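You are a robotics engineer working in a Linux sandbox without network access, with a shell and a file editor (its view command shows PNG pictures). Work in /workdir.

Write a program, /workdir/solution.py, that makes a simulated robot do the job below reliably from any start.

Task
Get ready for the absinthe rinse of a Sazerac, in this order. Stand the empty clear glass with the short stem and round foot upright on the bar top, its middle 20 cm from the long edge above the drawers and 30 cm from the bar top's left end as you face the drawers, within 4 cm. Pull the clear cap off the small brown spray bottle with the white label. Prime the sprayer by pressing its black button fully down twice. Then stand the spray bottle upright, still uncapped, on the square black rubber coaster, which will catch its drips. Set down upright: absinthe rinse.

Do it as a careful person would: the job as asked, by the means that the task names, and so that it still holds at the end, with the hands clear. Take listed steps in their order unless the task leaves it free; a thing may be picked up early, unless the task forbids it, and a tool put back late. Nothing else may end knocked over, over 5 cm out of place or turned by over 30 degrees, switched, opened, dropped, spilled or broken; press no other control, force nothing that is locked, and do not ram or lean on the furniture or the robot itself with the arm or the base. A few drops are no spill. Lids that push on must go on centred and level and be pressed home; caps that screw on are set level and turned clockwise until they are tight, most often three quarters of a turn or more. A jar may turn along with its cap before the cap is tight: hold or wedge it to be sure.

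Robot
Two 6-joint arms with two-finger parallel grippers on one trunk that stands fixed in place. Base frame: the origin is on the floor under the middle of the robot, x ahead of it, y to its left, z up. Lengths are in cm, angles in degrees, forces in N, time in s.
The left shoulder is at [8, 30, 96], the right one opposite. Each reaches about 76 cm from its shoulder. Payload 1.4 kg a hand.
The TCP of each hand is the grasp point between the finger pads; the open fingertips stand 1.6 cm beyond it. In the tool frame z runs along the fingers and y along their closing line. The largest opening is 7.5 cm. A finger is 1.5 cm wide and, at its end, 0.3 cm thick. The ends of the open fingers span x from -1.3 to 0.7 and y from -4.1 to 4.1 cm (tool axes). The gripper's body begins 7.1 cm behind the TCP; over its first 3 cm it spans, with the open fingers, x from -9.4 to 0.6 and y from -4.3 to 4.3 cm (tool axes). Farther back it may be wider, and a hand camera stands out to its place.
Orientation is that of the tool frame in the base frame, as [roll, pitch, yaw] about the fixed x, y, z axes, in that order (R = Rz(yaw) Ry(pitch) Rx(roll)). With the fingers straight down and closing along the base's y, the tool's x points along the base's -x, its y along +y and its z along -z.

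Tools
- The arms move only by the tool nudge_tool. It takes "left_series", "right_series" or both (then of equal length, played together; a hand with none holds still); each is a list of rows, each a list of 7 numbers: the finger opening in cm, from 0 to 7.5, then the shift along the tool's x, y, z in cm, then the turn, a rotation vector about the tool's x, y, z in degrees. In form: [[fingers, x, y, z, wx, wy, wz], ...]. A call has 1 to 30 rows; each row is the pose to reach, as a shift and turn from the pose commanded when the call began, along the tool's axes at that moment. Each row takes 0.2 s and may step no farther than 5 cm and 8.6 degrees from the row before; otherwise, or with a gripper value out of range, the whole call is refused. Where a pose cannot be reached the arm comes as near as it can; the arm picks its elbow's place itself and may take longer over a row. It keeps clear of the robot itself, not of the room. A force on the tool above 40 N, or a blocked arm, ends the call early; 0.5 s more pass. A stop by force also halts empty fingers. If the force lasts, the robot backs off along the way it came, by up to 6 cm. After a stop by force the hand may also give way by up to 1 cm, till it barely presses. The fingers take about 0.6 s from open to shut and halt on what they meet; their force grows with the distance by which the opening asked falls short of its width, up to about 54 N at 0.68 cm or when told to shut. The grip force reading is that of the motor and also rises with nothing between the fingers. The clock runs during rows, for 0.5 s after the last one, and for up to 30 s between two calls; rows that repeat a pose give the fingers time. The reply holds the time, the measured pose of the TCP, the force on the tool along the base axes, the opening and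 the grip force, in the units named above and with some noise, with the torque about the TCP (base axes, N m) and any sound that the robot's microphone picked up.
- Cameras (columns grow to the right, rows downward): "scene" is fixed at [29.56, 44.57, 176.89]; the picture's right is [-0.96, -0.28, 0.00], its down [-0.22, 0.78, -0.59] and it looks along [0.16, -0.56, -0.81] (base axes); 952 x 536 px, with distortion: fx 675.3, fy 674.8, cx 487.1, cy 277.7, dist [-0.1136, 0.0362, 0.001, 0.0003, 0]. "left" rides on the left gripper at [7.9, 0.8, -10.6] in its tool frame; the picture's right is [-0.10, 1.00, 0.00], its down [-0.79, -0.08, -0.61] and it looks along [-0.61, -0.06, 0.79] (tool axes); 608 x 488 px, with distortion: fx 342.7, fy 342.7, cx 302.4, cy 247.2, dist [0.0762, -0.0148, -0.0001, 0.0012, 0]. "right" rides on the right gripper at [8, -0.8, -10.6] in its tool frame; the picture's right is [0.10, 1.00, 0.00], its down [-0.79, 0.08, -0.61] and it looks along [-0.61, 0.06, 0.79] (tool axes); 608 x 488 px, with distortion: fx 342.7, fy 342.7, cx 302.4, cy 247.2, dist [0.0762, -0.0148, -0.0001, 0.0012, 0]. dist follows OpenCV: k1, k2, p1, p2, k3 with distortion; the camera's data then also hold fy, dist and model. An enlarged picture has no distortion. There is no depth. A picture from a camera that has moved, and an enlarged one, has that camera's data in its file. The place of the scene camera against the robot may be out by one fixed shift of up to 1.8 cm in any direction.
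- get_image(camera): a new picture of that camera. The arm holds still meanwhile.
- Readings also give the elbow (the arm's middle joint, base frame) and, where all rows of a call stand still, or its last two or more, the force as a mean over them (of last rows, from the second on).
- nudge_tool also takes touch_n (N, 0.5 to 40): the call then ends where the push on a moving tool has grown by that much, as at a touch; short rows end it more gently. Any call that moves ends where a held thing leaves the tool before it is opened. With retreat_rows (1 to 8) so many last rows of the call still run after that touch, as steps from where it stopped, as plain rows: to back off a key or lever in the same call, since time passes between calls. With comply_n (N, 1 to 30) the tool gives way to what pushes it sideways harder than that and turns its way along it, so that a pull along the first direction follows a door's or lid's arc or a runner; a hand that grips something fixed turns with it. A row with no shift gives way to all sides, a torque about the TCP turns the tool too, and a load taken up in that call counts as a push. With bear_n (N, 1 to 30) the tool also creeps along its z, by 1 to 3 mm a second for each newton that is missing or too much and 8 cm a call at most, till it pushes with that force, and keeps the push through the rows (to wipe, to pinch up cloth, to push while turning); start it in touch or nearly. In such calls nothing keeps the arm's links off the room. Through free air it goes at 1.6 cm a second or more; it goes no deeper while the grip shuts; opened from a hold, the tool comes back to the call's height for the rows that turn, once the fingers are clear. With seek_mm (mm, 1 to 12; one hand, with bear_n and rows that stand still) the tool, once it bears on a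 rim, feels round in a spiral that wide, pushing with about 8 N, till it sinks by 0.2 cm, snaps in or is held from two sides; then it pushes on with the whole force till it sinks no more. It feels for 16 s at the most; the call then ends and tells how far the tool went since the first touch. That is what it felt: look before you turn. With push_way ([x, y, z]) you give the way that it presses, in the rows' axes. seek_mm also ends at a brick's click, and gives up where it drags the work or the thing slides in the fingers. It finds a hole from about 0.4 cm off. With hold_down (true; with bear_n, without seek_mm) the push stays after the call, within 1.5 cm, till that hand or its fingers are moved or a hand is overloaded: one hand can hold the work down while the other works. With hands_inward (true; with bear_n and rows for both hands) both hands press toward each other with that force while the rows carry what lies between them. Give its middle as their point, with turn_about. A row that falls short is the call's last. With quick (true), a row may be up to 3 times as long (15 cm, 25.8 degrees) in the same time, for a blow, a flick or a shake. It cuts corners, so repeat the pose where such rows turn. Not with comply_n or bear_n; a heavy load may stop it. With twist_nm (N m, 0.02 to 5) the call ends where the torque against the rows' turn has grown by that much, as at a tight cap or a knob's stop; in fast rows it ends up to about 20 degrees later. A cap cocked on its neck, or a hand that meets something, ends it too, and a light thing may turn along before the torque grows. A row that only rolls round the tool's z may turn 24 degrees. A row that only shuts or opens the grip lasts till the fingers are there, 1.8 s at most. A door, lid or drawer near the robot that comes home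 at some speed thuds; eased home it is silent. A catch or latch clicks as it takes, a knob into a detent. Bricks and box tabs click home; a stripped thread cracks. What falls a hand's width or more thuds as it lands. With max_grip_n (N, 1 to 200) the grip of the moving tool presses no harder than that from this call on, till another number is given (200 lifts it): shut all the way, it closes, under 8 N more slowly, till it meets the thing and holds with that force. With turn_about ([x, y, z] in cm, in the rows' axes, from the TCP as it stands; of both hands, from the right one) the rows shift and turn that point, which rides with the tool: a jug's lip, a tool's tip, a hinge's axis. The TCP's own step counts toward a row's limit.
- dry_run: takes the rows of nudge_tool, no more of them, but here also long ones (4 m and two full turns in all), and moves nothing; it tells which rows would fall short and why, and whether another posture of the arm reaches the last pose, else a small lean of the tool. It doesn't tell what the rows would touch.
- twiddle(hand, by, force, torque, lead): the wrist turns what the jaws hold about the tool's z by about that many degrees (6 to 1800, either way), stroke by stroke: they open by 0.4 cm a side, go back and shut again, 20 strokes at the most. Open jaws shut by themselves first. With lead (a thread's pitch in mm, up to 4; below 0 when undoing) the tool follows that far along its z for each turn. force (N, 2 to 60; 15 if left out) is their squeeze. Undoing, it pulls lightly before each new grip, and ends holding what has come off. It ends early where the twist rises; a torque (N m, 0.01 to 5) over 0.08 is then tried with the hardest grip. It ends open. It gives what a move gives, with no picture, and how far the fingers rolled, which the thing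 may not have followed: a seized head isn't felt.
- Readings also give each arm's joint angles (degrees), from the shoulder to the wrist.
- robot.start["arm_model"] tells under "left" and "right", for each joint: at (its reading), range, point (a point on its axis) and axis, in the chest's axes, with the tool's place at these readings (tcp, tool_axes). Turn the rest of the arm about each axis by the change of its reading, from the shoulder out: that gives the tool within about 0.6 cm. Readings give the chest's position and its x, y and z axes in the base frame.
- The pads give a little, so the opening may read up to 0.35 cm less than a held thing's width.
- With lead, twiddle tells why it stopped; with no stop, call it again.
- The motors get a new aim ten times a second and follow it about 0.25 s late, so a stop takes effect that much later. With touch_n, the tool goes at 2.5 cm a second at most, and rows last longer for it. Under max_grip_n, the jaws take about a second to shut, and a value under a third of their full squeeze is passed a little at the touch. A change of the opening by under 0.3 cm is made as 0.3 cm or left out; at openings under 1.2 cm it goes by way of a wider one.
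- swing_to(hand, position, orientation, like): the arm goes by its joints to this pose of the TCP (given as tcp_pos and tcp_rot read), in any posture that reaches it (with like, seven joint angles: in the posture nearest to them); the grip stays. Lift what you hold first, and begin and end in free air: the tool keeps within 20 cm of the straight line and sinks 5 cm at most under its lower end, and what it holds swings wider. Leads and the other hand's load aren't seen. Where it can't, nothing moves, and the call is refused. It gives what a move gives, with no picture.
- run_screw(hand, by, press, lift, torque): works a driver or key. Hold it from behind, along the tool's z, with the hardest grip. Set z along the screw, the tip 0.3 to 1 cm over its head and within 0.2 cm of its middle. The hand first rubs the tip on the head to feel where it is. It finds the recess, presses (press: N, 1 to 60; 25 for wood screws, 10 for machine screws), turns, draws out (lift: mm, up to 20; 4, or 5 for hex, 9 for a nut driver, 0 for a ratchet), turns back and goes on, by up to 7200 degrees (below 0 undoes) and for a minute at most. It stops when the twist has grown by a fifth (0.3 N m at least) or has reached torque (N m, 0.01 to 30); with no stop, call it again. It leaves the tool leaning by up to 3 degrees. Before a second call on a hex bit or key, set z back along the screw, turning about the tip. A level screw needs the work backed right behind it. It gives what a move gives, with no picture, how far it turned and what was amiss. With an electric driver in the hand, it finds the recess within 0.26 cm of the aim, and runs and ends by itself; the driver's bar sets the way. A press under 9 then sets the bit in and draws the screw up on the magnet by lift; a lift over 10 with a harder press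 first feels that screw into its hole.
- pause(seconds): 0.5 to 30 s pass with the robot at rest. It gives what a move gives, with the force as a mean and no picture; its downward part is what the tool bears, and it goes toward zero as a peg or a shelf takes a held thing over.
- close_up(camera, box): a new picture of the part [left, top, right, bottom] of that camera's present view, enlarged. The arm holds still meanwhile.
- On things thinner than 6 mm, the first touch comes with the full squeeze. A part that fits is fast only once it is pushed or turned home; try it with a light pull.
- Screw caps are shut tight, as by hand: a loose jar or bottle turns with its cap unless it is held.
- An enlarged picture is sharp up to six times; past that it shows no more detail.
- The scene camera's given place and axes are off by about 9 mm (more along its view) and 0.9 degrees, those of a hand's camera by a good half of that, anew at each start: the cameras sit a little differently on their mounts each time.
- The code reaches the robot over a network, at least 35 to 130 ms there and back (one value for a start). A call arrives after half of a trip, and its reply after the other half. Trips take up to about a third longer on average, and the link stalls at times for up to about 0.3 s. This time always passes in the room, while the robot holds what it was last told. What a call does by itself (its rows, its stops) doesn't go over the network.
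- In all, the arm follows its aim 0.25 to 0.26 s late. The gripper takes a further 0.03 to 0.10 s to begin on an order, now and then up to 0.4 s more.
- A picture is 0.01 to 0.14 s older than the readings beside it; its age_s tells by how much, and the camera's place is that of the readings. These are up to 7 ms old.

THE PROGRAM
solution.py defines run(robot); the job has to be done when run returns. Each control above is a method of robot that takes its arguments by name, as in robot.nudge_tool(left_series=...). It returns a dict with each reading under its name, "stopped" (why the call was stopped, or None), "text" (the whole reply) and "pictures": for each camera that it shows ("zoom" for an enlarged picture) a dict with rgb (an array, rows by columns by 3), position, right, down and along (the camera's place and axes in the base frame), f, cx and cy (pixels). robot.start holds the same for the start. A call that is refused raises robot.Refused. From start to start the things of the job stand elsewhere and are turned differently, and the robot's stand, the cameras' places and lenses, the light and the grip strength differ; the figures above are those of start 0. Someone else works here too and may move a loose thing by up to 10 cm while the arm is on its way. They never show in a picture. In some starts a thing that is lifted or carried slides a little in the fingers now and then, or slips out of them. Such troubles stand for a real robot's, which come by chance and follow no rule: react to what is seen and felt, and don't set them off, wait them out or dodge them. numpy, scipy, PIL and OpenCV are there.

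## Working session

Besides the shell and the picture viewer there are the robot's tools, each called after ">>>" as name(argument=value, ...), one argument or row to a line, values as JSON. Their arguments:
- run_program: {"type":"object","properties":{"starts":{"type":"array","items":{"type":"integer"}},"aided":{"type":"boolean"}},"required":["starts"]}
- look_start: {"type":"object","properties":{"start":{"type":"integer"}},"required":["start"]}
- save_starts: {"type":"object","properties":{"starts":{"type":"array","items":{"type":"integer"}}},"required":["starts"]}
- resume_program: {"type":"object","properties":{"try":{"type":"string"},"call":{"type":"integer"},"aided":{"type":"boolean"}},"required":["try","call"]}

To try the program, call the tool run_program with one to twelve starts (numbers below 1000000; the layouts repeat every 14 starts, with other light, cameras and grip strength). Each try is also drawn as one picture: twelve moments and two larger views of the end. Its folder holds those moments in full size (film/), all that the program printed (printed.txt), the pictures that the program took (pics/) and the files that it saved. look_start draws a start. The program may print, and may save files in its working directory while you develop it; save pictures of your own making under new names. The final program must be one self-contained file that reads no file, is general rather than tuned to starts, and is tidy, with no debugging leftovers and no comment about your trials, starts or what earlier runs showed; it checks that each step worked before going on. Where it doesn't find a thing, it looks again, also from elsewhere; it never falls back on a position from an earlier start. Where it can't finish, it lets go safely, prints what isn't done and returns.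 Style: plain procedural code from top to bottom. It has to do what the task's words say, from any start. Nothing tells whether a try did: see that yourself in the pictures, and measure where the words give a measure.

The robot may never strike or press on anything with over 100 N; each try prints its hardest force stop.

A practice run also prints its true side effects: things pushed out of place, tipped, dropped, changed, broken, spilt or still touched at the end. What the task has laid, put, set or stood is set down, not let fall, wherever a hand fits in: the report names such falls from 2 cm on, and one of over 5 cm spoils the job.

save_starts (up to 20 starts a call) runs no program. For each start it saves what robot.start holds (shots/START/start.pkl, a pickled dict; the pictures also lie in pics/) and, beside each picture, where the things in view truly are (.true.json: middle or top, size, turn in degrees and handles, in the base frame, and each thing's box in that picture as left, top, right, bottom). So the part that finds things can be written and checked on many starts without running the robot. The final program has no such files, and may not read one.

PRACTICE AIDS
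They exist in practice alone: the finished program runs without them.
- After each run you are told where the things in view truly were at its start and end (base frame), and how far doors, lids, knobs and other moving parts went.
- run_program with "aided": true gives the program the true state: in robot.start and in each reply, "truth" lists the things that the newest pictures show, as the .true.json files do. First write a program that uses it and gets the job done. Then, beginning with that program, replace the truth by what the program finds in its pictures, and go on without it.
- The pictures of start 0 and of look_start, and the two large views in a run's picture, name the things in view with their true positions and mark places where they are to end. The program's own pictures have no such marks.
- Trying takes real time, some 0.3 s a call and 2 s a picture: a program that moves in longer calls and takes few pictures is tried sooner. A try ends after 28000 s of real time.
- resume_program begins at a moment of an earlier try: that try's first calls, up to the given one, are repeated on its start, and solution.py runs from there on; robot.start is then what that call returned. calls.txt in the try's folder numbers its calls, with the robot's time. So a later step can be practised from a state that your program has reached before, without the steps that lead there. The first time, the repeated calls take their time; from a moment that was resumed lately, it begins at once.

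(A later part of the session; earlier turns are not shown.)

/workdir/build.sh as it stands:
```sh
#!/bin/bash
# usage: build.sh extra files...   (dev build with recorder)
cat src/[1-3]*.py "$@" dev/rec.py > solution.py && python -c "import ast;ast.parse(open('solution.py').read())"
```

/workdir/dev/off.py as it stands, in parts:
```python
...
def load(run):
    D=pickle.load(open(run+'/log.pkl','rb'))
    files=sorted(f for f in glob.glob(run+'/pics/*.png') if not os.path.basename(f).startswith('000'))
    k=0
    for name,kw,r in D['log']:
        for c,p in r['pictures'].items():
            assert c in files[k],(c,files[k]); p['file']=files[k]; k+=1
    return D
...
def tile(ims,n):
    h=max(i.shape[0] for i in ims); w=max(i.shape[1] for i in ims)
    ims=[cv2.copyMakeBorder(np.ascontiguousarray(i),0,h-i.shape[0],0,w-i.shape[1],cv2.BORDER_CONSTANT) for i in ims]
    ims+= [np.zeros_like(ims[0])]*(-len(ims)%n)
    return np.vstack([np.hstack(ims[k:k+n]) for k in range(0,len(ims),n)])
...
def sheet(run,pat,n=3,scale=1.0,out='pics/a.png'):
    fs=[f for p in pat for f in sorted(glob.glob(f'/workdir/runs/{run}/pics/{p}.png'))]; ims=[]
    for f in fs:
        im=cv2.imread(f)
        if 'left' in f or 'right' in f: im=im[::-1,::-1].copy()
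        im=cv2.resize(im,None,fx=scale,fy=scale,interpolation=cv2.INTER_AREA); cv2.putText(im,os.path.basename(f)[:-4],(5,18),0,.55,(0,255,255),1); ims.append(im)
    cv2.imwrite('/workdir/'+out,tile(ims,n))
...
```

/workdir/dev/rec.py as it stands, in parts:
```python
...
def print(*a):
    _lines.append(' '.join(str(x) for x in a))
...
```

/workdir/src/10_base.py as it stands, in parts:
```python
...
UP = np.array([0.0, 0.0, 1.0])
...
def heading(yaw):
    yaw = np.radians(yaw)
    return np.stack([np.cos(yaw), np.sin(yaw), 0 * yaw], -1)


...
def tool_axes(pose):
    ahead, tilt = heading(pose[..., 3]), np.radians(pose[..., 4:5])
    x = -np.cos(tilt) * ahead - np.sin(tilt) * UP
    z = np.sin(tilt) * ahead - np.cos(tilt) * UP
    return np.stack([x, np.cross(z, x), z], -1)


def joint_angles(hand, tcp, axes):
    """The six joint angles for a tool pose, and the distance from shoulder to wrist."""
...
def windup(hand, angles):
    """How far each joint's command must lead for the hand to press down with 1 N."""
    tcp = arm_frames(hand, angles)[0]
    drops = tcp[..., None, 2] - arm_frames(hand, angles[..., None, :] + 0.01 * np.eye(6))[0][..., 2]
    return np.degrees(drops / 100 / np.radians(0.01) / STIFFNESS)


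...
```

```bash
cd /workdir && cat dev/exp_common.py dev/expC.py dev/rec.py dev/off.py
```

```text
SURVEY = ((30, 34, 110, 22, 0), (-5, 38, 110, 27, 0), (-42, 41, 110, 30, 0), (-25, 47, 113, 48, -30))
def park(S, h):
    return swing(S, h, [np.array([25 * OUTWARD[h], -30, 105, 85, 0, 0.])])
def survey(S):
    for h in HANDS: park(S, h)
    S['scene'] = scene_mosaic(S); V = []
    for h in HANDS:
        own = []
        for v in SURVEY:
            move(S, h, [polar_pose(h, *v)], 3.5); own.append(hand_view(S, h))
        park(S, h); fit_mount(S, h, own); V += own
    for v in V:
        pr = match_stone(S['scene'], placed(S, v))
        if pr is not None: S['matched'].append(dict(v, pairs=pr))
    print('calib', len(S['matched']), calibrate(S), S['scene_error'], S['sag'], S['offsets'])
    S['scene'] = scene_mosaic(S); S['at'] = {}
    for k in ('glass', 'bottle'):
        S['at'][k], s = search([S['scene']], k, [60, 0, 93], [25, 55, 0]); print(k, S['at'][k], s)
    S['at']['coaster'], s = search_coaster(S['scene'], [58, 0], [25, 55]); print('coaster', S['at']['coaster'], s)
    _pk.dump({k: v for k, v in S.items() if k not in ('robot', 'scene', 'matched', 'reply')}, open('state.pkl', 'wb'))
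def pose_at(base, height, yaw, tilt, back=0.0):
    return np.array([*(base + height * UP - back * heading(yaw)), yaw, tilt])
def dry(S, h, poses):
    tcps, frames = arm_frames(h, motor_angles(S, h, np.asarray(poses)))[:2]; origin, axes = S['command'][h]
    rows = [[S['grip'][h], *r] for r in np.round(np.hstack([(tcps - origin) @ axes, Rotation.from_matrix(axes.T @ frames).as_rotvec(degrees=True)]), 4).tolist()]
    return S['robot'].dry_run(**{h + '_series': rows})['text']
def rep(S, h, label):
    r = S['reply']; print(label, 't', r['time_s'], 'err', read_pose(r, h)[0] - arm_frames(h, S['aim'][h])[0], 'at', true_pose(S, h), 'lead', S['lead'][h].round(1), 'span %.1f' % joint_angles(h, *read_pose(r, h))[1], 'F', r[h + '_contact_force'], 'w', r[h + '_grip_width'], r[h + '_finger_force'], 'stop', r['stopped'], {k: v for k, v in r.items() if 'sound' in k or 'reach' in k})
    if r['stopped'] or any('out of reach' in k for k in r): print(r['text']); raise RuntimeError('trouble')
def sight(S, h, name, halves=(1.2, 1.2, 0.8)):
    v = hand_view(S, h); p, s = search([v], name, S['at'][name], halves); p2, s2 = search([v], name, S['at'][name], [halves[0], halves[1], 0])
    print('  sight', h, name, 'rel scene', p - S['at'][name], round(s, 2), 'z fixed', p2 - S['at'][name], round(s2, 2), 'in tool', (p + 5 * UP - v['tcp']) @ v['tool']); return p
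def zoom(S, P, half=13):
    v = corrected_scene(S, as_view(S['robot'].start['pictures']['scene'])); uv = project(v, P); r = half * v['lens'][0, 0] / np.linalg.norm(P - v['place'])
    box = np.clip([uv[0] - 1.77 * r, uv[1] - r, uv[0] + 1.77 * r, uv[1] + r], 0, [951, 535, 951, 535]).astype(int).tolist()
    return corrected_scene(S, as_view(S['robot'].close_up(camera='scene', box=box)['pictures']['zoom']))
def lifted(angles, rise=19):
    reach = np.linalg.norm(arm_frames('left', angles)[2][-1][:2] - ARM_BASE['left'][:2]); d = np.degrees(rise / reach)
    return np.minimum(angles + [0, -d, 0, d, 0, 0], [180, 118, 175, 86, 88, 118])
def arrive(S, h, pose):
    q = motor_angles(S, h, pose); st = swing(S, h, [lifted(q)]); rep(S, h, 'gate'); swing(S, h, [q], 1.5); rep(S, h, 'down'); settle(S, h); rep(S, h, 'settled')
def go(S, h, pose, label, step=1.0, fine=True, **o):
    move(S, h, [pose], step, **o); rep(S, h, label)
    if fine: settle(S, h); rep(S, h, '   settled')
def run(robot):
    S = new_state(robot); survey(S); B = S['at']['bottle']
    h = 'left'; yaw, tilt, H = -40, 68, 6.1
    arrive(S, h, pose_at(B, H + 0.5, yaw, tilt, 4.5))
    p = sight(S, h, 'bottle')
    go(S, h, pose_at(p, H, yaw, tilt, 0.6), 'in')
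    p = sight(S, h, 'bottle')
    set_grip(S, h, 0, max_grip_n=45); rep(S, h, 'gripped')
    a = true_pose(S, h); W = np.array([45, -4, 93.]); b = pose_at(W, H, -88, tilt, .6); lift = np.array([0, 0, 2.5, 0, 0])
    move(S, h, [a + lift, b + lift], 1.5); rep(S, h, 'carried'); settle(S, h); hand_view(S, h)
    go(S, h, b, 'set', 0.6)
    bear(S, h, 8); rep(S, h, 'preload'); S['at']['bottle'] = W; sight(S, h, 'bottle')
    g = 'right'; y2, t2, H2 = 88, 50, 11.75
    set_grip(S, g, 3.0)
    arrive(S, g, pose_at(W, H2, y2, t2, 4.5))
    p = sight(S, g, 'bottle')
    go(S, g, pose_at(p, H2, y2, t2, 0.5), 'in'); p = sight(S, g, 'bottle'); rep(S, h, 'holder')
    set_grip(S, g, 0, max_grip_n=30); rep(S, g, 'cap gripped'); rep(S, h, 'holder'); hand_view(S, g)
    z0 = true_pose(S, g)[2]
    for f in (4, 7, 10, 13, 16, 19, 22, 25, 28):
        bear(S, h, max(8, f + 3)); bear(S, g, -f); rep(S, g, 'pull %d' % f); rep(S, h, '   holder'); hand_view(S, g)
        if true_pose(S, g)[2] - z0 > 2.2: break
    else:
        bear(S, g, 0); bear(S, h, 0); return
    send(S, g, np.linspace(S['aim'][g], motor_angles(S, g, pose_at(p, H2 + 4, y2, t2, 3)), 10)[1:], press=0.0); rep(S, g, 'unwound'); hand_view(S, g)
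    bear(S, h, 8); rep(S, h, '   holder')
    c = p - 10 * heading(y2)
    move(S, g, [pose_at(c, H2 + 3, y2, t2, 0.5), pose_at(c, 3.0, y2, t2, 0.5)], 1.5); settle(S, g); rep(S, g, 'low'); hand_view(S, g)
    go(S, g, pose_at(c, 1.7, y2, t2, 0.5), 'down', 0.4); hand_view(S, g)
    set_grip(S, g, 4.0); hand_view(S, g)
    go(S, g, pose_at(c, 3, y2, t2, 5), 'up', 1, False); hand_view(S, g)
    set_grip(S, g, 0)
    move(S, g, [pose_at(c, 14.5, y2, t2, 3)], 2)
    go(S, g, pose_at(p, 14.3, y2, t2, 4), 'high'); p = sight(S, g, 'bottle')
    go(S, g, pose_at(p, 13.9, y2, t2, 0.84), 'over'); sight(S, g, 'bottle')
    go(S, g, pose_at(p, 13.25, y2, t2, 0.84), 'touch', .3, False); hand_view(S, g)
    for f in (3, 6, 9, 12, 16, 20, 24):
        bear(S, g, f); rep(S, g, 'press %d' % f); hand_view(S, g)
        if true_pose(S, g)[2] < p[2] + 12.2: break
    bear(S, g, 0); rep(S, g, 'eased'); hand_view(S, g)
    go(S, g, pose_at(p, 14.2, y2, t2, 0.84), 'release', 1, False); hand_view(S, g)


# ---- development recorder
import pickle as _pk, time as _tm, traceback as _tb, builtins as _bi
class _Rec:
    def __init__(s, robot):
        s._r = robot; s.start = robot.start; s.Refused = robot.Refused; s.log = []
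    def __getattr__(s, name):
        def call(**kw):
            r = getattr(s._r, name)(**kw)
            q = {k: v for k, v in r.items() if k != 'pictures'}
            q['pictures'] = {c: dict({k: v for k, v in p.items() if k != 'rgb'}) for c, p in r['pictures'].items()}
            s.log.append((name, kw, q))
            return r
        return call
_run = run
_lines = []
def print(*a):
    _lines.append(' '.join(str(x) for x in a))
def run(robot):
    rec = _Rec(robot)
    np.set_printoptions(suppress=True, precision=2, linewidth=200)
    try:
        _run(rec)
    except Exception:
        _lines.append(_tb.format_exc()); _bi.print(_tb.format_exc()[-600:])
    _pk.dump(dict(start=robot.start, log=rec.log), open('log.pkl', 'wb'))
    open('log.txt', 'w').write('\n'.join(_lines) + '\n')
    _bi.print('\n'.join(_lines[-2:])[-400:])
"""offline helpers: exec the src parts, replay logs"""
import glob,pickle,json,time,sys,os,re
import numpy as np, cv2
np.set_printoptions(suppress=True,linewidth=220,precision=2)
for _f in sorted(glob.glob('/workdir/src/*.py')): exec(compile(open(_f).read(),_f,'exec'))
def load(run):
    D=pickle.load(open(run+'/log.pkl','rb'))
    files=sorted(f for f in glob.glob(run+'/pics/*.png') if not os.path.basename(f).startswith('000'))
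    k=0
    for name,kw,r in D['log']:
        for c,p in r['pictures'].items():
            assert c in files[k],(c,files[k]); p['file']=files[k]; k+=1
    return D
def with_rgb(r):
    return dict(r,pictures={c:dict(p,rgb=cv2.imread(p['file'])[:,:,::-1].copy()) for c,p in r['pictures'].items()})
class Replay:
    class Refused(Exception): pass
    def __init__(s,run):
        D=load(run); s.start=D['start']; s.log=D['log']; s.i=0
    def __getattr__(s,name):
        def call(**kw):
            n,_,r=s.log[s.i]; assert n==name,(s.i,n,name); s.i+=1
            return with_rgb(r)
        return call
def truth(run):
    n=int(re.search(r'start(\d+)',run).group(1))%14
    T={}
    for c in ['scene','left','right']:
        for t in json.load(open(f'/workdir/shots/{n}/pics/000_{c}.true.json'))['things']: T.setdefault(t['name'],t)
    b=T['bar top']['top']
    return dict(glass=np.array(T['footed glass']['centre'][:2]),bottle=np.array(T['absinthe atomiser']['centre'][:2]),coaster=np.array(T['rubber coaster']['centre'][:2]),corner=np.array([b[0]-38,b[1]+63]))
def survey_replay(run):
    rb=Replay(run); S=new_state(rb); S['scene']=scene_mosaic(S); V=[]
    while rb.i<len(rb.log):
        n,kw,r=rb.log[rb.i]
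        if n=='get_image': V.append(hand_view(S,kw['camera']))
        else: S['reply']=r; rb.i+=1
    return S,V
def dots(im,uv,col,s=1.0,r=1.0):
    for p in np.reshape(uv,(-1,2)):
        if np.abs(p).max()<1e4: cv2.circle(im,tuple(np.round((p*s+(s-1)/2)*16).astype(int)),int(r*16),col,-1,cv2.LINE_AA,4)
def tile(ims,n):
    h=max(i.shape[0] for i in ims); w=max(i.shape[1] for i in ims)
    ims=[cv2.copyMakeBorder(np.ascontiguousarray(i),0,h-i.shape[0],0,w-i.shape[1],cv2.BORDER_CONSTANT) for i in ims]
    ims+= [np.zeros_like(ims[0])]*(-len(ims)%n)
    return np.vstack([np.hstack(ims[k:k+n]) for k in range(0,len(ims),n)])
def cached(name):
    S,V=pickle.load(open('/workdir/cache/'+name+'.pkl','rb')); return S,[placed(S,v) for v in V]
def names(): return [n[:-4] for n in sorted(os.listdir('/workdir/cache')) if n[0]=='0']
def crop(v,P,half,size=220,pts=None):
    uv=project(v,P); r=half*v['lens'][0,0]/np.linalg.norm(P-v['place']); s=2*r/size*(-1 if 'hand' in v else 1)
    M=np.array([[s,0,uv[0]-s*size/2],[0,s,uv[1]-s*size/2]])
    im=cv2.warpAffine(v['rgb'],M,(size,size),flags=cv2.INTER_CUBIC|cv2.WARP_INVERSE_MAP)
    if pts is not None: dots(im,(project(v,pts)-M[:,2])/s,(255,0,0),r=0.9)
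    return im
def truth_in(S,name):
    R=turn(S['scene_error'][6]*UP); return {k:R@np.array([*p,93]) for k,p in truth(name).items()}
def sheet(run,pat,n=3,scale=1.0,out='pics/a.png'):
    fs=[f for p in pat for f in sorted(glob.glob(f'/workdir/runs/{run}/pics/{p}.png'))]; ims=[]
    for f in fs:
        im=cv2.imread(f)
        if 'left' in f or 'right' in f: im=im[::-1,::-1].copy()
        im=cv2.resize(im,None,fx=scale,fy=scale,interpolation=cv2.INTER_AREA); cv2.putText(im,os.path.basename(f)[:-4],(5,18),0,.55,(0,255,255),1); ims.append(im)
    cv2.imwrite('/workdir/'+out,tile(ims,n))
def jointlog(run,hand,t0=0,t1=1e9):
    D=load('/workdir/runs/'+run); cmd=read_pose(D['start'],hand); pq=pm=0
    for i,(n,kw,r) in enumerate(D['log']):
        if n!='nudge_tool' or hand+'_series' not in kw: continue
        rows=np.array(kw[hand+'_series']); o,A=cmd; T=o+rows[-1,1:4]@A.T; F=A@turn(rows[-1,4:]); q=joint_angles(hand,T,F)[0]
        cmd=read_pose(r,hand) if r['stopped'] else (T,F); qm=joint_angles(hand,*read_pose(r,hand))[0]
        if t0<=r['time_s']<=t1: print(i,r['time_s'],len(rows),'dcmd',q-pq,'dmeas',qm-pm,'lag',qm-q,'xyz',read_pose(r,hand)[0]-T)
        pq,pm=q,qm
def run_views(run):
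    """views of a run, placed by its saved state: dict file-number -> view"""
    S=pickle.load(open(f'/workdir/runs/{run}/state.pkl','rb')); D=load('/workdir/runs/'+run); V={}; last=D['start']
    for n,kw,r in D['log']:
        if 'left_tcp_pos' in r: last=r
        for c,p in r['pictures'].items():
            v=as_view(with_rgb(r)['pictures'][c]); k=int(os.path.basename(p['file'])[:3])
            if c in HANDS: V[k]=placed(S,dict(v,hand=c,angles=joint_angles(c,*read_pose(last,c))[0],opening=last[c+'_grip_width']))
            else: V[k]=corrected_scene(S,v)
    return S,V
def jac(hand,q):
    t,A,_=arm_frames(hand,q); J=np.zeros((6,6))
    for j in range(6):
        d=np.zeros(6); d[j]=.01; t2,A2,_=arm_frames(hand,q+d)
        J[:3,j]=(t2-t)/100/np.radians(.01); J[3:,j]=Rotation.from_matrix(A2@A.T).as_rotvec()/np.radians(.01)
    return J
```

```bash
cd /workdir && cat > /tmp/chk.py <<'E'
exec(open('dev/off.py').read())
def pose_at(base, height, yaw, tilt, back=0.0):
    return np.array([*(base + height * UP - back * heading(yaw)), yaw, tilt])
W=np.array([45,-4,93.]); c=W-10*heading(88)
for nm,p in [('cap',pose_at(W,11.75,88,50,.5)),('so',pose_at(W,11.75,88,50,4.5)),('unw',pose_at(W,15.75,88,50,3)),('c hi',pose_at(c,14.75,88,50,.5)),('c hi58',pose_at(c,14.75,88,58,.5)),('c3',pose_at(c,3,88,50,.5)),('c 1.7',pose_at(c,1.7,88,50,.5)),('up',pose_at(c,3,88,50,5)),('raise',pose_at(c,14.5,88,58,3)),('high',pose_at(W,14.3,88,50,4)),('over',pose_at(W,13.9,88,50,.84))]:
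    q,s=joint_angles('right',p[:3],tool_axes(p)); print(nm,q,round(float(s),1),'wind/N',windup('right',q))
p=pose_at(W,6.1,-88,68,.6);q,s=joint_angles('left',p[:3],tool_axes(p)); print(q,s,windup('left',q))
E
python /tmp/chk.py
```

```text
cap [ 21.91  26.77  63.52  63.92  44.45 -55.4 ] 46.8 wind/N [ 0.    0.31  0.23  0.42 -0.47 -0.  ]
so [ 16.69  24.55  66.19  68.35  46.52 -62.24] 46.3 wind/N [ 0.    0.3   0.22  0.33 -0.51 -0.  ]
unw [ 18.69  29.3   49.66  78.2   45.78 -59.56] 49.1 wind/N [ 0.    0.3   0.21  0.37 -0.49 -0.  ]
c hi [  8.24  26.37  55.59  86.07  48.92 -74.3 ] 48.2 wind/N [ 0.    0.28  0.19  0.19 -0.55 -0.  ]
c hi58 [  5.51  24.06  62.66  81.46  57.22 -76.02] 47.0 wind/N [ 0.    0.27  0.19  0.18 -0.66 -0.  ]
c3 [  8.24  22.53  88.32  57.18  48.92 -74.3 ] 41.1 wind/N [ 0.    0.28  0.2   0.19 -0.55 -0.  ]
c 1.7 [  8.24  22.96  90.7   54.38  48.92 -74.3 ] 40.4 wind/N [ 0.    0.28  0.2   0.19 -0.55 -0.  ]
up [  1.58  23.49  86.65  65.61  49.87 -84.45] 41.5 wind/N [ 0.    0.26  0.19  0.07 -0.57 -0.  ]
raise [  1.79  25.31  61.16  87.5   57.8  -82.87] 47.3 wind/N [ 0.    0.26  0.18  0.09 -0.67 -0.  ]
high [ 17.36  26.89  56.77  74.78  46.28 -61.33] 48.0 wind/N [ 0.    0.3   0.21  0.34 -0.5  -0.  ]
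over [ 21.48  28.36  55.99  70.25  44.64 -55.95] 48.2 wind/N [ 0.    0.31  0.22  0.41 -0.47 -0.  ]
[-26.97  24.6   92.68  12.56 -54.21  34.08] 39.86953903381433 [ 0.    0.34  0.26  0.71  0.44 -0.  ]
```

```bash
cd /workdir && sed -i 's/c = p - 10 \* heading(y2)/c = p - 9 * heading(y2)/; s/move(S, g, \[pose_at(c, H2 + 3, y2, t2, 0.5)/move(S, g, [pose_at(c, H2 + 2, y2, t2, 0.5)/; s/move(S, g, \[pose_at(c, 14.5, y2, t2, 3)\], 2)/move(S, g, [pose_at(c, 9, y2, t2, 3), pose_at(c, 13.5, y2, 56, 0)], 2)/' dev/expC.py && ./build.sh dev/exp_common.py dev/expC.py && grep -n "pose_at(c" dev/expC.py
```

```text
28:    move(S, g, [pose_at(c, H2 + 2, y2, t2, 0.5), pose_at(c, 3.0, y2, t2, 0.5)], 1.5); settle(S, g); rep(S, g, 'low'); hand_view(S, g)
29:    go(S, g, pose_at(c, 1.7, y2, t2, 0.5), 'down', 0.4); hand_view(S, g)
31:    go(S, g, pose_at(c, 3, y2, t2, 5), 'up', 1, False); hand_view(S, g)
33:    move(S, g, [pose_at(c, 9, y2, t2, 3), pose_at(c, 13.5, y2, 56, 0)], 2)
```

>>> run_program(
  starts=[11],
)

```text
start 11: the program ran to its end; ended at 146 s after 125 calls; force stops 0; side effects: atomiser button was pressed out of turn; atomiser is still touched; picture: runs/008_start11/film.png
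truly, at the start (base frame, cm): footed glass middle [75.7, -24.1, 98.8], turned -179.0 degrees; bar top top [74.8, -25.0, 93.0], turned -90.0 degrees; absinthe atomiser middle [58.7, -0.6, 98.2], turned -141.0 degrees; atomiser button middle [58.7, -0.6, 104.3], slid to -0.0 (shut 0.0, open 0.4); rubber coaster middle [64.6, -15.4, 93.2], turned -14.0 degrees; atomiser cap middle [58.7, -0.6, 104.1], turned -141.0 degrees
truly, at the end (base frame, cm): footed glass middle [75.7, -24.1, 98.8], turned -179.0 degrees; bar top top [74.8, -25.0, 93.0], turned -90.0 degrees; absinthe atomiser middle [46.0, -2.8, 98.3], turned 171.0 degrees; atomiser button middle [46.0, -2.8, 104.3], slid to -0.0 (shut 0.0, open 0.4); rubber coaster middle [64.6, -15.4, 93.2], turned -14.0 degrees; atomiser cap middle [45.9, -11.4, 94.1], turned 170.0 degrees
truly, parts that move: atomiser button slides from 0 (shut) to 4 (open) mm: -0 at the start, -0 to 3.8 on the way, -0 at the end; top left bar cupboard drawer slides from 0 (shut) to 455 (open) mm: 0 at the start, 0 to 0 on the way, 0 at the end; right bar cupboard drawer slides from 0 (shut) to 455 (open) mm: 0 at the start, 0 to 0 on the way, 0 at the end
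eased t 144.1 err [-0.23  0.6  -0.19] at [ 44.88  -3.28 105.75  89.38  50.94] lead [ 0.1 -0.6  0.4 -0.3 -0.3 -0.2] span 47.8 F [-5.4, 0.6, -3.8] w 0.0 34.7 stop None {}
release t 145.6 err [-0.08  0.09 -0.02] at [ 45.01  -3.79 106.86  88.52  50.32] lead [ 0.1  0.6 -0.4  0.3 -0.3 -0.2] span 48.5 F [-5.2, -1.1, -3.3] w 0.0 34.3 stop None {}
```

```bash
cd /workdir && cat runs/008_start11/log.txt | cut -c1-260
```

```text
calib 7 0.09978859300233012 [ 0.92 -0.45 -0.24  0.48  0.76 -0.11 -1.38] [0.06 0.04 0.27] {'left': array([-1.04,  0.17, -0.29,  0.96, -0.26,  0.42]), 'right': array([-1.06,  0.16,  0.57,  3.32, -0.54, -0.54])}
glass [ 74.68 -25.72  93.  ] 0.578382820705537
bottle [58.19 -1.75 93.  ] 0.6816256722016883
coaster [ 63.7 -16.7  93. ] 0.7159187
gate t 42.9 err [-0.02  0.11 -0.26] at [ 45.44   6.12 112.52 -40.03  67.67] lead [-0.2  0.6 -0.4 -0.3 -0.3  0.2] span 38.0 F [-1.0, 2.4, -0.7] w 7.49 0.1 stop None {}
down t 46.3 err [-0.23 -0.01 -0.03] at [ 54.51   1.14  99.58 -40.15  67.78] lead [-0.2  0.6 -0.4 -0.3 -0.3  0.2] span 37.9 F [-4.5, 1.9, 1.1] w 7.49 0.0 stop None {}
settled t 48.7 err [ 0.02  0.04 -0.03] at [ 54.77   1.19  99.57 -39.83  67.97] lead [ 0.2 -0.6 -0.8  0.7  0.3 -0.2] span 38.0 F [2.1, -0.7, -1.9] w 7.49 0.1 stop None {}
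  sight left bottle rel scene [ 0.04 -0.19  0.31] 1.0 z fixed [-0.09 -0.03  0.  ] 0.63 in tool [-0.58 -0.18  4.79]
in t 51.1 err [-0.01  0.03  0.15] at [ 57.76  -1.53  99.56 -40.06  68.09] lead [-0.2  0.6 -0.8  0.7  0.3 -0.2] span 41.5 F [-7.8, 4.4, -1.7] w 7.49 0.1 stop None {}
   settled t 55.2 err [ 0.09 -0.06  0.12] at [ 57.86  -1.62  99.53 -39.65  68.28] lead [-0.2 -0.8  0.4 -0.5  0.3 -0.3] span 41.5 F [6.3, -2.7, -0.7] w 7.49 0.1 stop None {}
  sight left bottle rel scene [-0.12 -0.28  0.31] 1.01 z fixed [-0.49  0.    0.  ] 0.68 in tool [ 0.98 -0.19  0.85]
gripped t 58.0 err [ 0.07 -0.08  0.11] at [ 57.84  -1.64  99.52 -39.6   68.39] lead [-0.2 -0.8  0.4 -0.5  0.3 -0.3] span 41.5 F [4.9, -2.5, 0.6] w 3.74 41.4 stop None {}
carried t 62.6 err [-0.16  0.22 -0.85] at [ 44.81  -3.18 100.75 -87.24  66.71] lead [-0.2  0.6 -0.4  0.3 -0.3  0.2] span 40.8 F [-5.4, 0.9, -2.0] w 3.74 40.9 stop None {}
set t 68.8 err [ 0.01 -0.19  0.34] at [ 44.99  -3.59  99.44 -88.54  68.51] lead [-0.2  0.6  0.4 -0.3 -0.8  0.1] span 40.0 F [-1.0, 0.7, 2.1] w 3.74 41.7 stop None {}
   settled t 72.9 err [ 0.08 -0.01  0.25] at [ 45.06  -3.41  99.35 -88.17  68.42] lead [ 0.2  1.1  0.6  1.3  1.6 -0. ] span 39.8 F [-0.5, -0.4, 2.6] w 3.74 41.2 stop None {}
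preload t 74.6 err [ 0.04  0.01 -0.03] at [ 45.02  -3.39  99.07 -87.98  67.9 ] lead [ 0.2  1.1  0.6  1.3  1.6 -0. ] span 39.8 F [-5.3, 1.4, 8.7] w 3.74 41.3 stop None {}
  sight left bottle rel scene [ 0.06  0.02 -0.09] 1.02 z fixed [ 0.09 -0.13  0.  ] 0.86 in tool [0.86 0.02 0.98]
gate t 81.8 err [ 0.03 -0.   -0.12] at [ 30.29 -12.88 118.35  87.75  51.77] lead [ 0.2  0.6 -0.4  0.3  0.3 -0.2] span 46.5 F [1.6, -1.0, 2.0] w 2.94 0.0 stop None {}
down t 85.6 err [-0.13  0.08  0.13] at [ 44.71  -8.43 104.87  88.28  49.87] lead [ 0.2  0.6 -0.4 -0.3  0.3 -0.2] span 46.5 F [-5.0, -0.3, -3.0] w 2.94 0.1 stop None {}
settled t 88.2 err [-0.06  0.03  0.06] at [ 44.78  -8.47 104.8   88.22  49.97] lead [ 0.1 -0.2 -0.8  0.3  0.2 -0.3] span 46.5 F [-2.9, 0.6, -2.6] w 2.94 0.1 stop None {}
  sight right bottle rel scene [0.24 0.39 0.08] 0.96 z fixed [0.24 0.55 0.  ] 0.92 in tool [ 2.01 -0.31  8.06]
in t 90.6 err [ 0.12 -0.02  0.23] at [ 45.34  -4.13 105.04  87.96  49.93] lead [ 0.2  0.6 -0.8 -0.3 -0.3  0.2] span 47.4 F [-3.5, -1.8, -1.8] w 2.94 0.1 stop None {}
   settled t 92.2 err [ 0.02 -0.03 -0.04] at [ 45.24  -4.14 104.78  88.04  50.01] lead [ 0.2 -0.8  1.   0.3  0.2  0.1] span 47.2 F [4.6, 0.9, 2.3] w 2.94 0.0 stop None {}
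  sight right bottle rel scene [0.12 0.6  0.02] 0.74 z fixed [0.12 0.62 0.  ] 0.74 in tool [4.71 0.14 4.91]
holder t 92.2 err [ 0.07 -0.01 -0.02] at [ 45.05  -3.41  99.08 -87.9   67.9 ] lead [ 0.2  1.1  0.6  1.3  1.6 -0. ] span 39.8 F [-3.3, 1.8, 9.3] w 3.74 40.7 stop None {}
cap gripped t 94.2 err [-0.17  0.03 -0.23] at [ 45.04  -4.08 104.6   88.02  49.78] lead [ 0.2 -0.8  1.   0.3  0.2  0.1] span 47.1 F [1.1, -0.2, 0.3] w 1.89 29.1 stop None {}
holder t 94.2 err [ 0.06 -0.01 -0.02] at [ 45.04  -3.41  99.08 -88.    67.9 ] lead [ 0.2  1.1  0.6  1.3  1.6 -0. ] span 39.9 F [-2.2, 1.9, 10.8] w 3.74 41.0 stop None {}
pull 4 t 96.5 err [-0.16 -0.01 -0.12] at [ 45.06  -4.12 104.7   87.99  50.01] lead [ 0.2 -0.8  1.   0.3  0.2  0.1] span 47.0 F [-7.8, -2.2, -9.5] w 1.89 29.3 stop None {}
   holder t 96.5 err [ 0.06 -0.02 -0.02] at [ 45.04  -3.42  99.08 -88.    67.9 ] lead [ 0.2  1.1  0.6  1.3  1.6 -0. ] span 39.9 F [-2.3, 2.7, 9.4] w 3.74 41.2 stop None {}
pull 7 t 98.6 err [-0.17  0.07 -0.03] at [ 45.05  -4.04 104.78  87.87  50.2 ] lead [ 0.2 -0.8  1.   0.3  0.2  0.1] span 47.0 F [-1.3, -1.7, -7.2] w 1.89 29.4 stop None {}
   holder t 98.6 err [-0.   -0.03 -0.1 ] at [ 44.98  -3.43  99.   -88.08  67.7 ] lead [ 0.2  1.1  0.6  1.3  1.6 -0. ] span 39.9 F [-0.7, -0.2, 13.8] w 3.74 40.5 stop None {}
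pull 10 t 100.7 err [-0.16  0.02  0.12] at [ 45.06  -4.09 104.93  87.91  50.32] lead [ 0.2 -0.8  1.   0.3  0.2  0.1] span 47.0 F [8.2, 2.9, -4.4] w 1.89 29.7 stop None {}
   holder t 100.7 err [-0.02  0.07 -0.2 ] at [ 44.96  -3.33  98.91 -87.94  67.7 ] lead [ 0.2  1.1  0.6  1.3  1.6 -0. ] span 39.8 F [1.0, -0.5, 16.1] w 3.74 40.7 stop None {}
pull 13 t 102.8 err [-0.03  1.33  6.9 ] at [ 45.43  -2.68 111.5   89.79  59.19] lead [ 0.2 -0.8  1.   0.3  0.2  0.1] span 47.6 F [2.9, 1.2, 3.1] w 1.89 29.4 stop None {}
   holder t 102.8 err [-0.    0.12 -0.32] at [ 44.98  -3.28  98.79 -87.76  67.5 ] lead [ 0.2  1.1  0.6  1.3  1.6 -0. ] span 39.8 F [-0.9, 0.2, 17.6] w 3.74 40.9 stop None {}
unwound t 105.3 err [-0.1   0.2   0.01] at [ 44.91  -6.2  108.77  88.22  50.38] lead [-0.2  0.6 -0.4  0.3  0.3 -0.2] span 49.3 F [-8.6, -1.0, -6.7] w 1.89 29.2 stop None {}
   holder t 107.0 err [ 0.06 -0.04 -0.03] at [ 45.04  -3.44  99.07 -87.89  68.  ] lead [ 0.2  1.1  0.6  1.3  1.6 -0. ] span 39.8 F [-3.5, 1.5, 9.2] w 3.74 41.8 stop None {}
low t 112.2 err [ 0.07 -0.03 -0.  ] at [ 44.85 -12.93  96.01  87.68  50.03] lead [-0.3 -0.6 -0.6  0.4  0.7  0.2] span 41.3 F [0.7, 0.7, -2.1] w 1.89 29.3 stop None {}
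down t 114.1 err [ 0.02 -0.11 -0.01] at [ 44.8  -13.    94.71  87.67  50.12] lead [-0.3  0.6  0.4 -0.3  0.7  0.2] span 40.7 F [0.2, -0.5, 1.5] w 1.89 29.2 stop None {}
   settled t 114.1 err [ 0.02 -0.11 -0.01] at [ 44.8  -13.    94.71  87.67  50.12] lead [-0.3  0.6  0.4 -0.3  0.7  0.2] span 40.7 F [0.2, -0.5, 1.5] w 1.89 29.2 stop None {}
up t 117.8 err [ 0.26  0.02 -0.05] at [ 44.88 -17.38  95.96  87.9   50.17] lead [-0.3  0.6 -0.4  0.3  0.7 -0.2] span 41.7 F [2.6, -0.1, -0.1] w 4.0 0.1 stop None {}
high t 124.9 err [ 0.11 -0.14  0.  ] at [ 45.08  -7.54 107.31  87.97  50.09] lead [ 0.2  0.6 -0.4 -0.3 -0.3  0.2] span 48.3 F [-3.5, -1.3, -2.0] w 0.0 35.2 stop None {}
   settled t 125.7 err [-0.03 -0.03 -0.06] at [ 44.94  -7.43 107.27  88.16  49.75] lead [ 0.4  0.6 -0.5  0.3 -0.4  0.5] span 48.4 F [-5.0, -1.7, -3.1] w 0.0 33.8 stop None {}
  sight right bottle rel scene [ 0.12  0.96 -0.31] 0.77 z fixed [0.18 0.5  0.  ] 0.8 in tool [ 4.47 -0.11  9.54]
over t 127.9 err [ 0.05  0.19 -0.03] at [ 45.14  -3.7  106.54  87.86  50.05] lead [ 0.4  0.6 -0.5 -0.3 -0.4  0.5] span 48.3 F [2.4, -0.6, 1.5] w 0.0 34.1 stop None {}
   settled t 131.9 err [-0.11 -0.03  0.17] at [ 44.97  -3.91 106.76  88.22  50.  ] lead [ 0.1 -0.6 -0.4  0.3 -0.3 -0.2] span 48.4 F [-1.8, -0.9, -2.8] w 0.0 34.5 stop None {}
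  sight right bottle rel scene [ 0.21  0.84 -0.13] 0.5 z fixed [0.22 0.59 0.  ] 0.48 in tool [ 6.32 -0.22  6.29]
touch t 133.9 err [0.2  0.21 0.39] at [ 45.3   -3.67 106.3   88.31  50.59] lead [ 0.1 -0.6  0.4 -0.3 -0.3 -0.2] span 47.9 F [7.3, 2.1, 4.3] w 0.0 34.1 stop None {}
press 3 t 135.0 err [0.17 0.23 0.31] at [ 45.27  -3.65 106.22  88.33  50.59] lead [ 0.1 -0.6  0.4 -0.3 -0.3 -0.2] span 47.8 F [5.1, 1.9, 6.7] w 0.0 34.6 stop None {}
press 6 t 136.3 err [0.26 0.14 0.1 ] at [ 45.35  -3.74 106.01  88.29  50.41] lead [ 0.1 -0.6  0.4 -0.3 -0.3 -0.2] span 47.8 F [6.6, 2.2, 9.5] w 0.0 35.2 stop None {}
press 9 t 137.4 err [ 0.13  0.2  -0.13] at [ 45.22  -3.69 105.78  88.38  49.98] lead [ 0.1 -0.6  0.4 -0.3 -0.3 -0.2] span 47.7 F [2.7, 2.7, 8.9] w 0.0 34.0 stop None {}
press 12 t 138.6 err [-0.07  0.34 -0.52] at [ 45.02  -3.55 105.41  88.55  49.62] lead [ 0.1 -0.6  0.4 -0.3 -0.3 -0.2] span 47.6 F [-1.3, 2.2, 7.6] w 0.0 34.3 stop None {}
press 16 t 139.9 err [-0.21  0.59 -1.02] at [ 44.87  -3.31 104.92  89.02  49.28] lead [ 0.1 -0.6  0.4 -0.3 -0.3 -0.2] span 47.6 F [-1.7, 2.9, 10.3] w 0.0 34.9 stop None {}
press 20 t 141.2 err [-0.29  0.72 -1.46] at [ 44.79  -3.19 104.5   89.38  48.95] lead [ 0.1 -0.6  0.4 -0.3 -0.3 -0.2] span 47.7 F [1.6, 6.1, 14.5] w 0.0 34.8 stop None {}
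eased t 144.1 err [-0.23  0.6  -0.19] at [ 44.88  -3.28 105.75  89.38  50.94] lead [ 0.1 -0.6  0.4 -0.3 -0.3 -0.2] span 47.8 F [-5.4, 0.6, -3.8] w 0.0 34.7 stop None {}
release t 145.6 err [-0.08  0.09 -0.02] at [ 45.01  -3.79 106.86  88.52  50.32] lead [ 0.1  0.6 -0.4  0.3 -0.3 -0.2] span 48.5 F [-5.2, -1.1, -3.3] w 0.0 34.3 stop None {}
```

View /workdir/runs/008_start11/film.png

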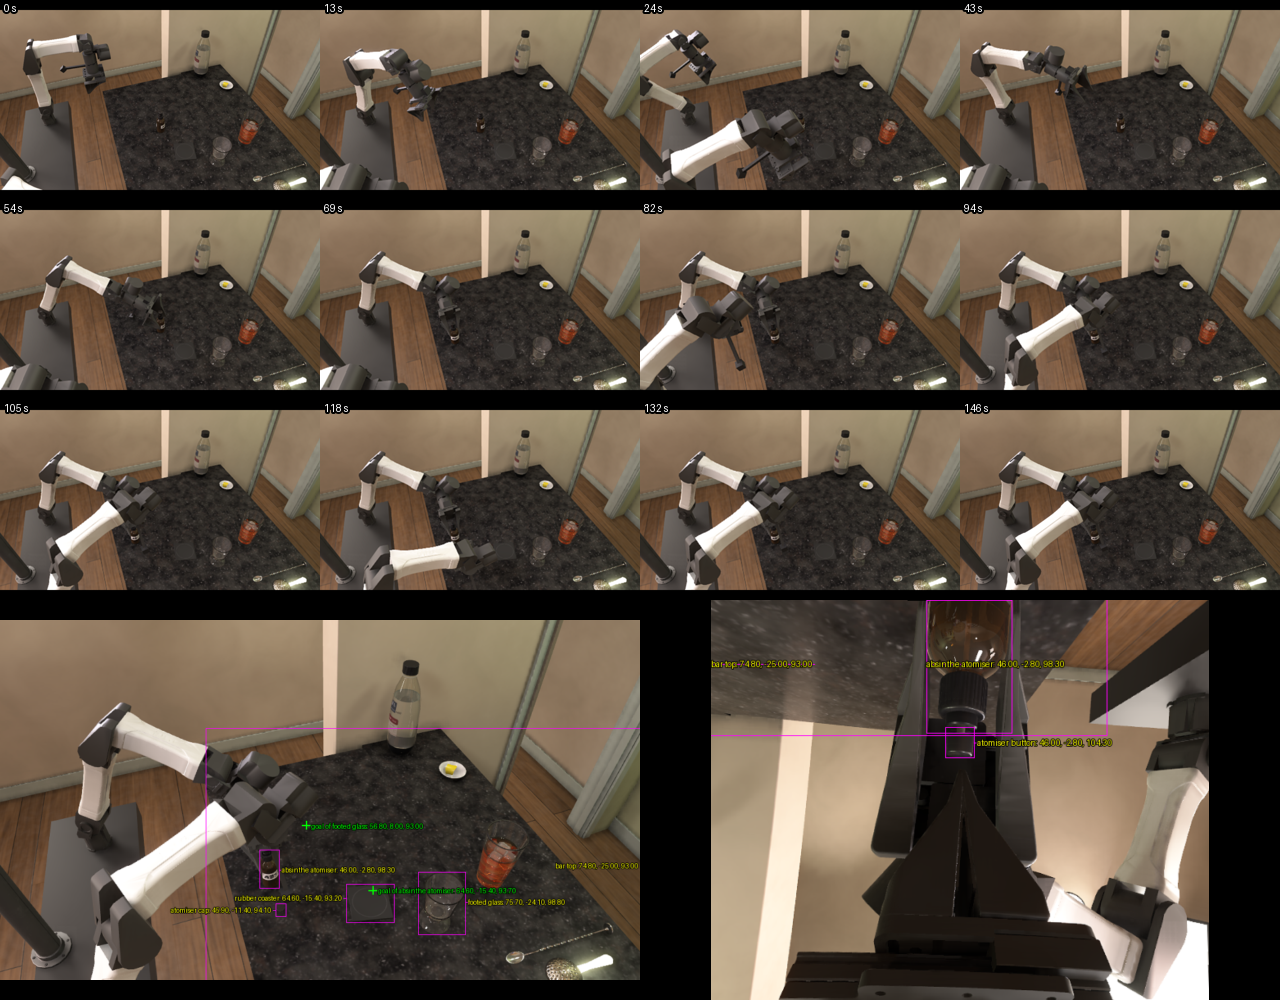

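```bash
cd /workdir && ls runs/008_start11/pics | tr '\n' ' '
```

```text
000_left.json 000_left.png 000_right.json 000_right.png 000_scene.json 000_scene.png 003_zoom.json 003_zoom.png 004_zoom.json 004_zoom.png 005_zoom.json 005_zoom.png 006_zoom.json 006_zoom.png 009_left.json 009_left.png 011_left.json 011_left.png 014_left.json 014_left.png 016_left.json 016_left.png 020_right.json 020_right.png 023_right.json 023_right.png 025_right.json 025_right.png 027_right.json 027_right.png 030_zoom.json 030_zoom.png 031_zoom.json 031_zoom.png 032_zoom.json 032_zoom.png 033_zoom.json 033_zoom.png 041_left.json 041_left.png 049_left.json 049_left.png 058_left.json 058_left.png 068_left.json 068_left.png 077_right.json 077_right.png 081_right.json 081_right.png 084_right.json 084_right.png 087_right.json 087_right.png 090_right.json 090_right.png 094_right.json 094_right.png 097_right.json 097_right.png 100_right.json 100_right.png 106_right.json 106_right.png 108_right.json 108_right.png 110_right.json 110_right.png 113_right.json 113_right.png 119_right.json 119_right.png 127_right.json 127_right.png 129_right.json 129_right.png 131_right.json 131_right.png 133_right.json 133_right.png 135_right.json 135_right.png 137_right.json 137_right.png 140_right.json 140_right.png 142_right.json 142_right.png 144_right.json 144_right.png 146_right.json 146_right.png 
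```

```bash
cd /workdir && python - <<'E'
exec(open('dev/off.py').read())
sheet('008_start11',['049*','068*','077*','084*','100*','106*','108*','113*','119*','127*','129*','142*'],4,0.72)
E
```

```text
(no output)
```

View /workdir/pics/a.png

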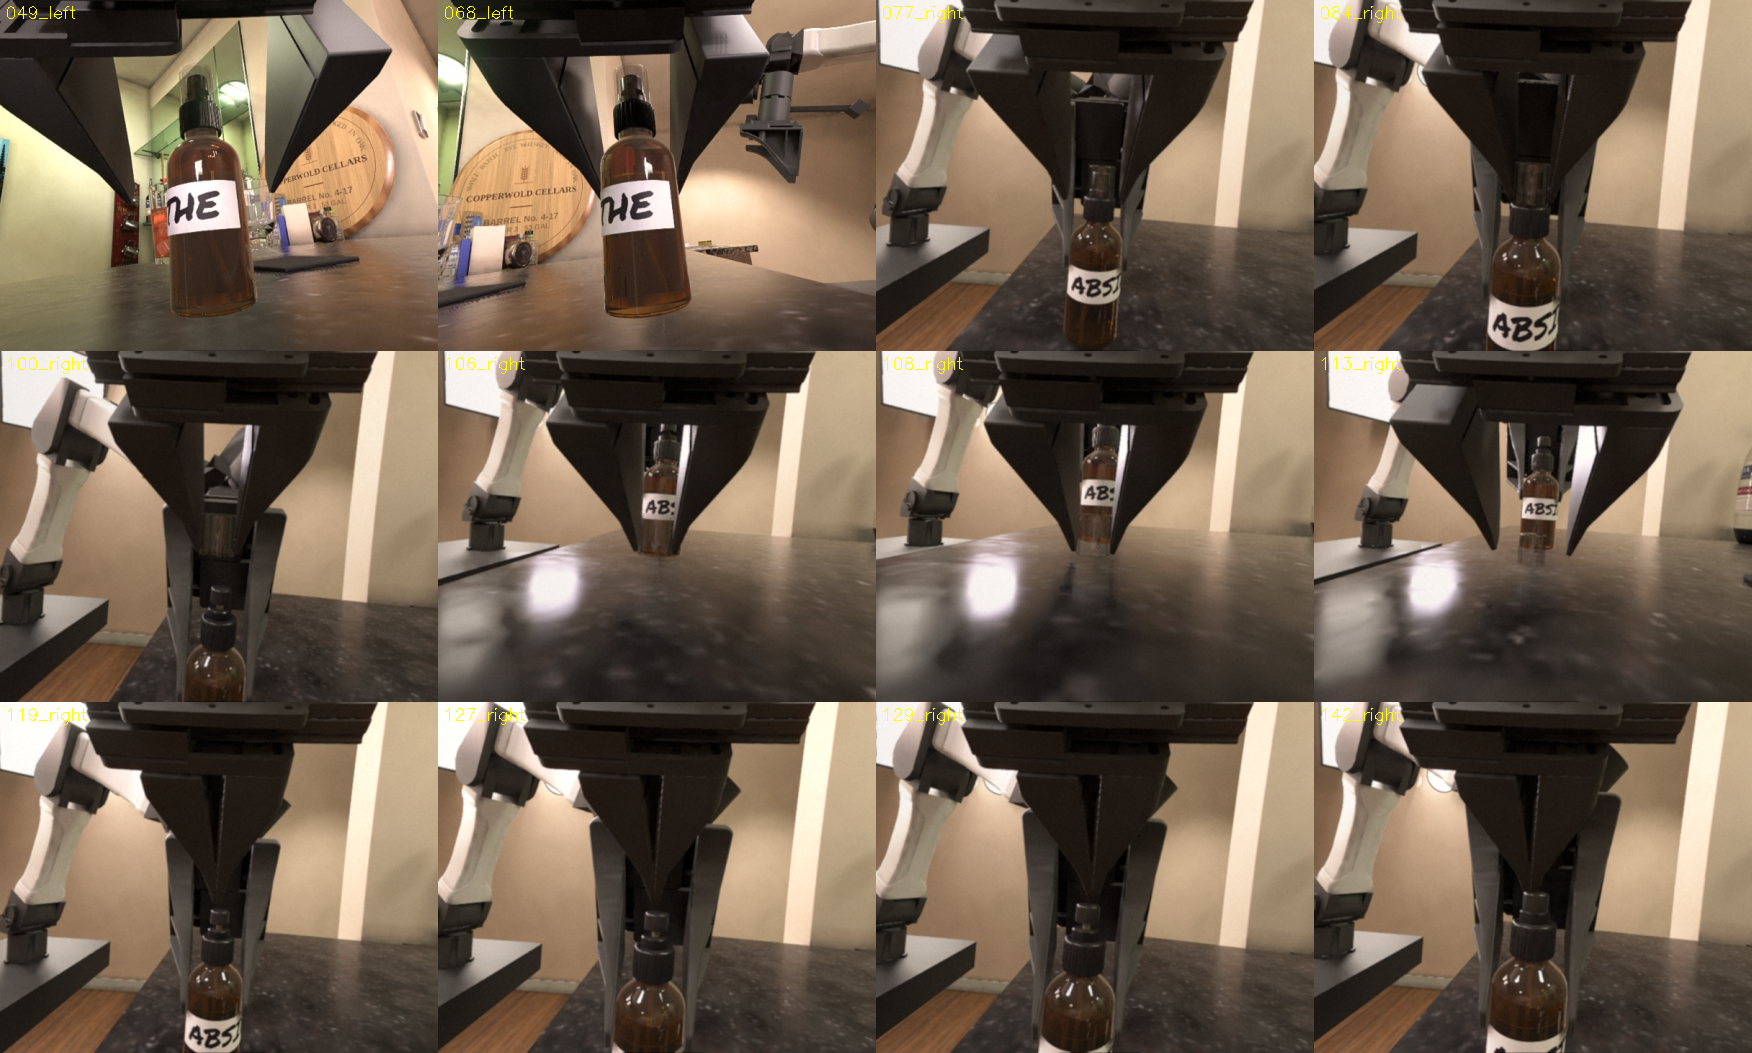

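```bash
cd /workdir && python - <<'E'
exec(open('dev/off.py').read())
ims=[]
for k in (127,129,131,133,135,137,140,142,144,146):
    im=cv2.imread(f'runs/008_start11/pics/{k}_right.png')[::-1,::-1]
    c=im[210:400,250:360]; c=np.clip((c/255.)**0.55*255,0,255).astype(np.uint8); c=cv2.resize(c,None,fx=3,fy=3,interpolation=cv2.INTER_CUBIC); cv2.putText(c,str(k),(5,18),0,.55,(0,255,255),1); ims.append(c)
cv2.imwrite('pics/a.png',tile(ims,5))
D=load('runs/008_start11')
for i,(n,kw,r) in enumerate(D['log']):
    if n=='nudge_tool' and 97<r['time_s']<104 or i==len(D['log'])-5: print(i,list(r.keys())[-8:]); 
print(D['log'][-6][2]['text'])
E
```

```text
73 ['right_grip_width', 'right_finger_force', 'right_joint angles', 'right_elbow', "left joints allow a turn about the tool's z of", 'chest position', 'chest axes', 'pictures']
74 ['right_grip_width', 'right_finger_force', 'right_joint angles', 'right_elbow', "right joints allow a turn about the tool's z of", 'chest position', 'chest axes', 'pictures']
76 ['right_grip_width', 'right_finger_force', 'right_joint angles', 'right_elbow', "left joints allow a turn about the tool's z of", 'chest position', 'chest axes', 'pictures']
77 ['right_grip_width', 'right_finger_force', 'right_joint angles', 'right_elbow', "right joints allow a turn about the tool's z of", 'chest position', 'chest axes', 'pictures']
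79 ['right_grip_width', 'right_finger_force', 'right_joint angles', 'right_elbow', "left joints allow a turn about the tool's z of", 'chest position', 'chest axes', 'pictures']
80 ['right_finger_force', 'right_joint angles', 'right_elbow', "right joints allow a turn about the tool's z of", 'chest position', 'chest axes', 'heard', 'pictures']
120 ['stopped', 'text', 'taken', 'pictures']
time_s: 141.2
left_tcp_pos: [45.85, -2.75, 99.24]
left_tcp_rot: [178.6, 68.3, 92.2]
left_contact_force: [-1.9, 1.3, 10.5]
left_moment: [0.14, 0.05, -0.02]
left_grip_width: 3.71
left_finger_force: 40.7
left_joint angles: [26.0, 24.6, 0.0, 92.7, 11.4, 36.2, -33.4]
left_elbow: [17.69, 24.3, 120.01]
right_tcp_pos: [45.32, -1.83, 105.48]
right_tcp_rot: [-176.4, 51.0, -86.9]
right_contact_force: [1.6, 6.1, 14.5]
right_moment: [-0.2, 0.12, -0.12]
right_grip_width: 0.0
right_finger_force: 34.8
right_joint angles: [24.9, 29.3, 0.0, 58.8, 63.0, 45.9, -54.6]
right_elbow: [19.5, -23.7, 119.0]
right joints allow a turn about the tool's z of: [180.0, -60.0]
chest position: [-0.03, 0.01, 95.99]
chest axes: [[1.0, 0.0, 0.0004], [0.0, 1.0, -0.0002], [-0.0004, 0.0002, 1.0]]
```

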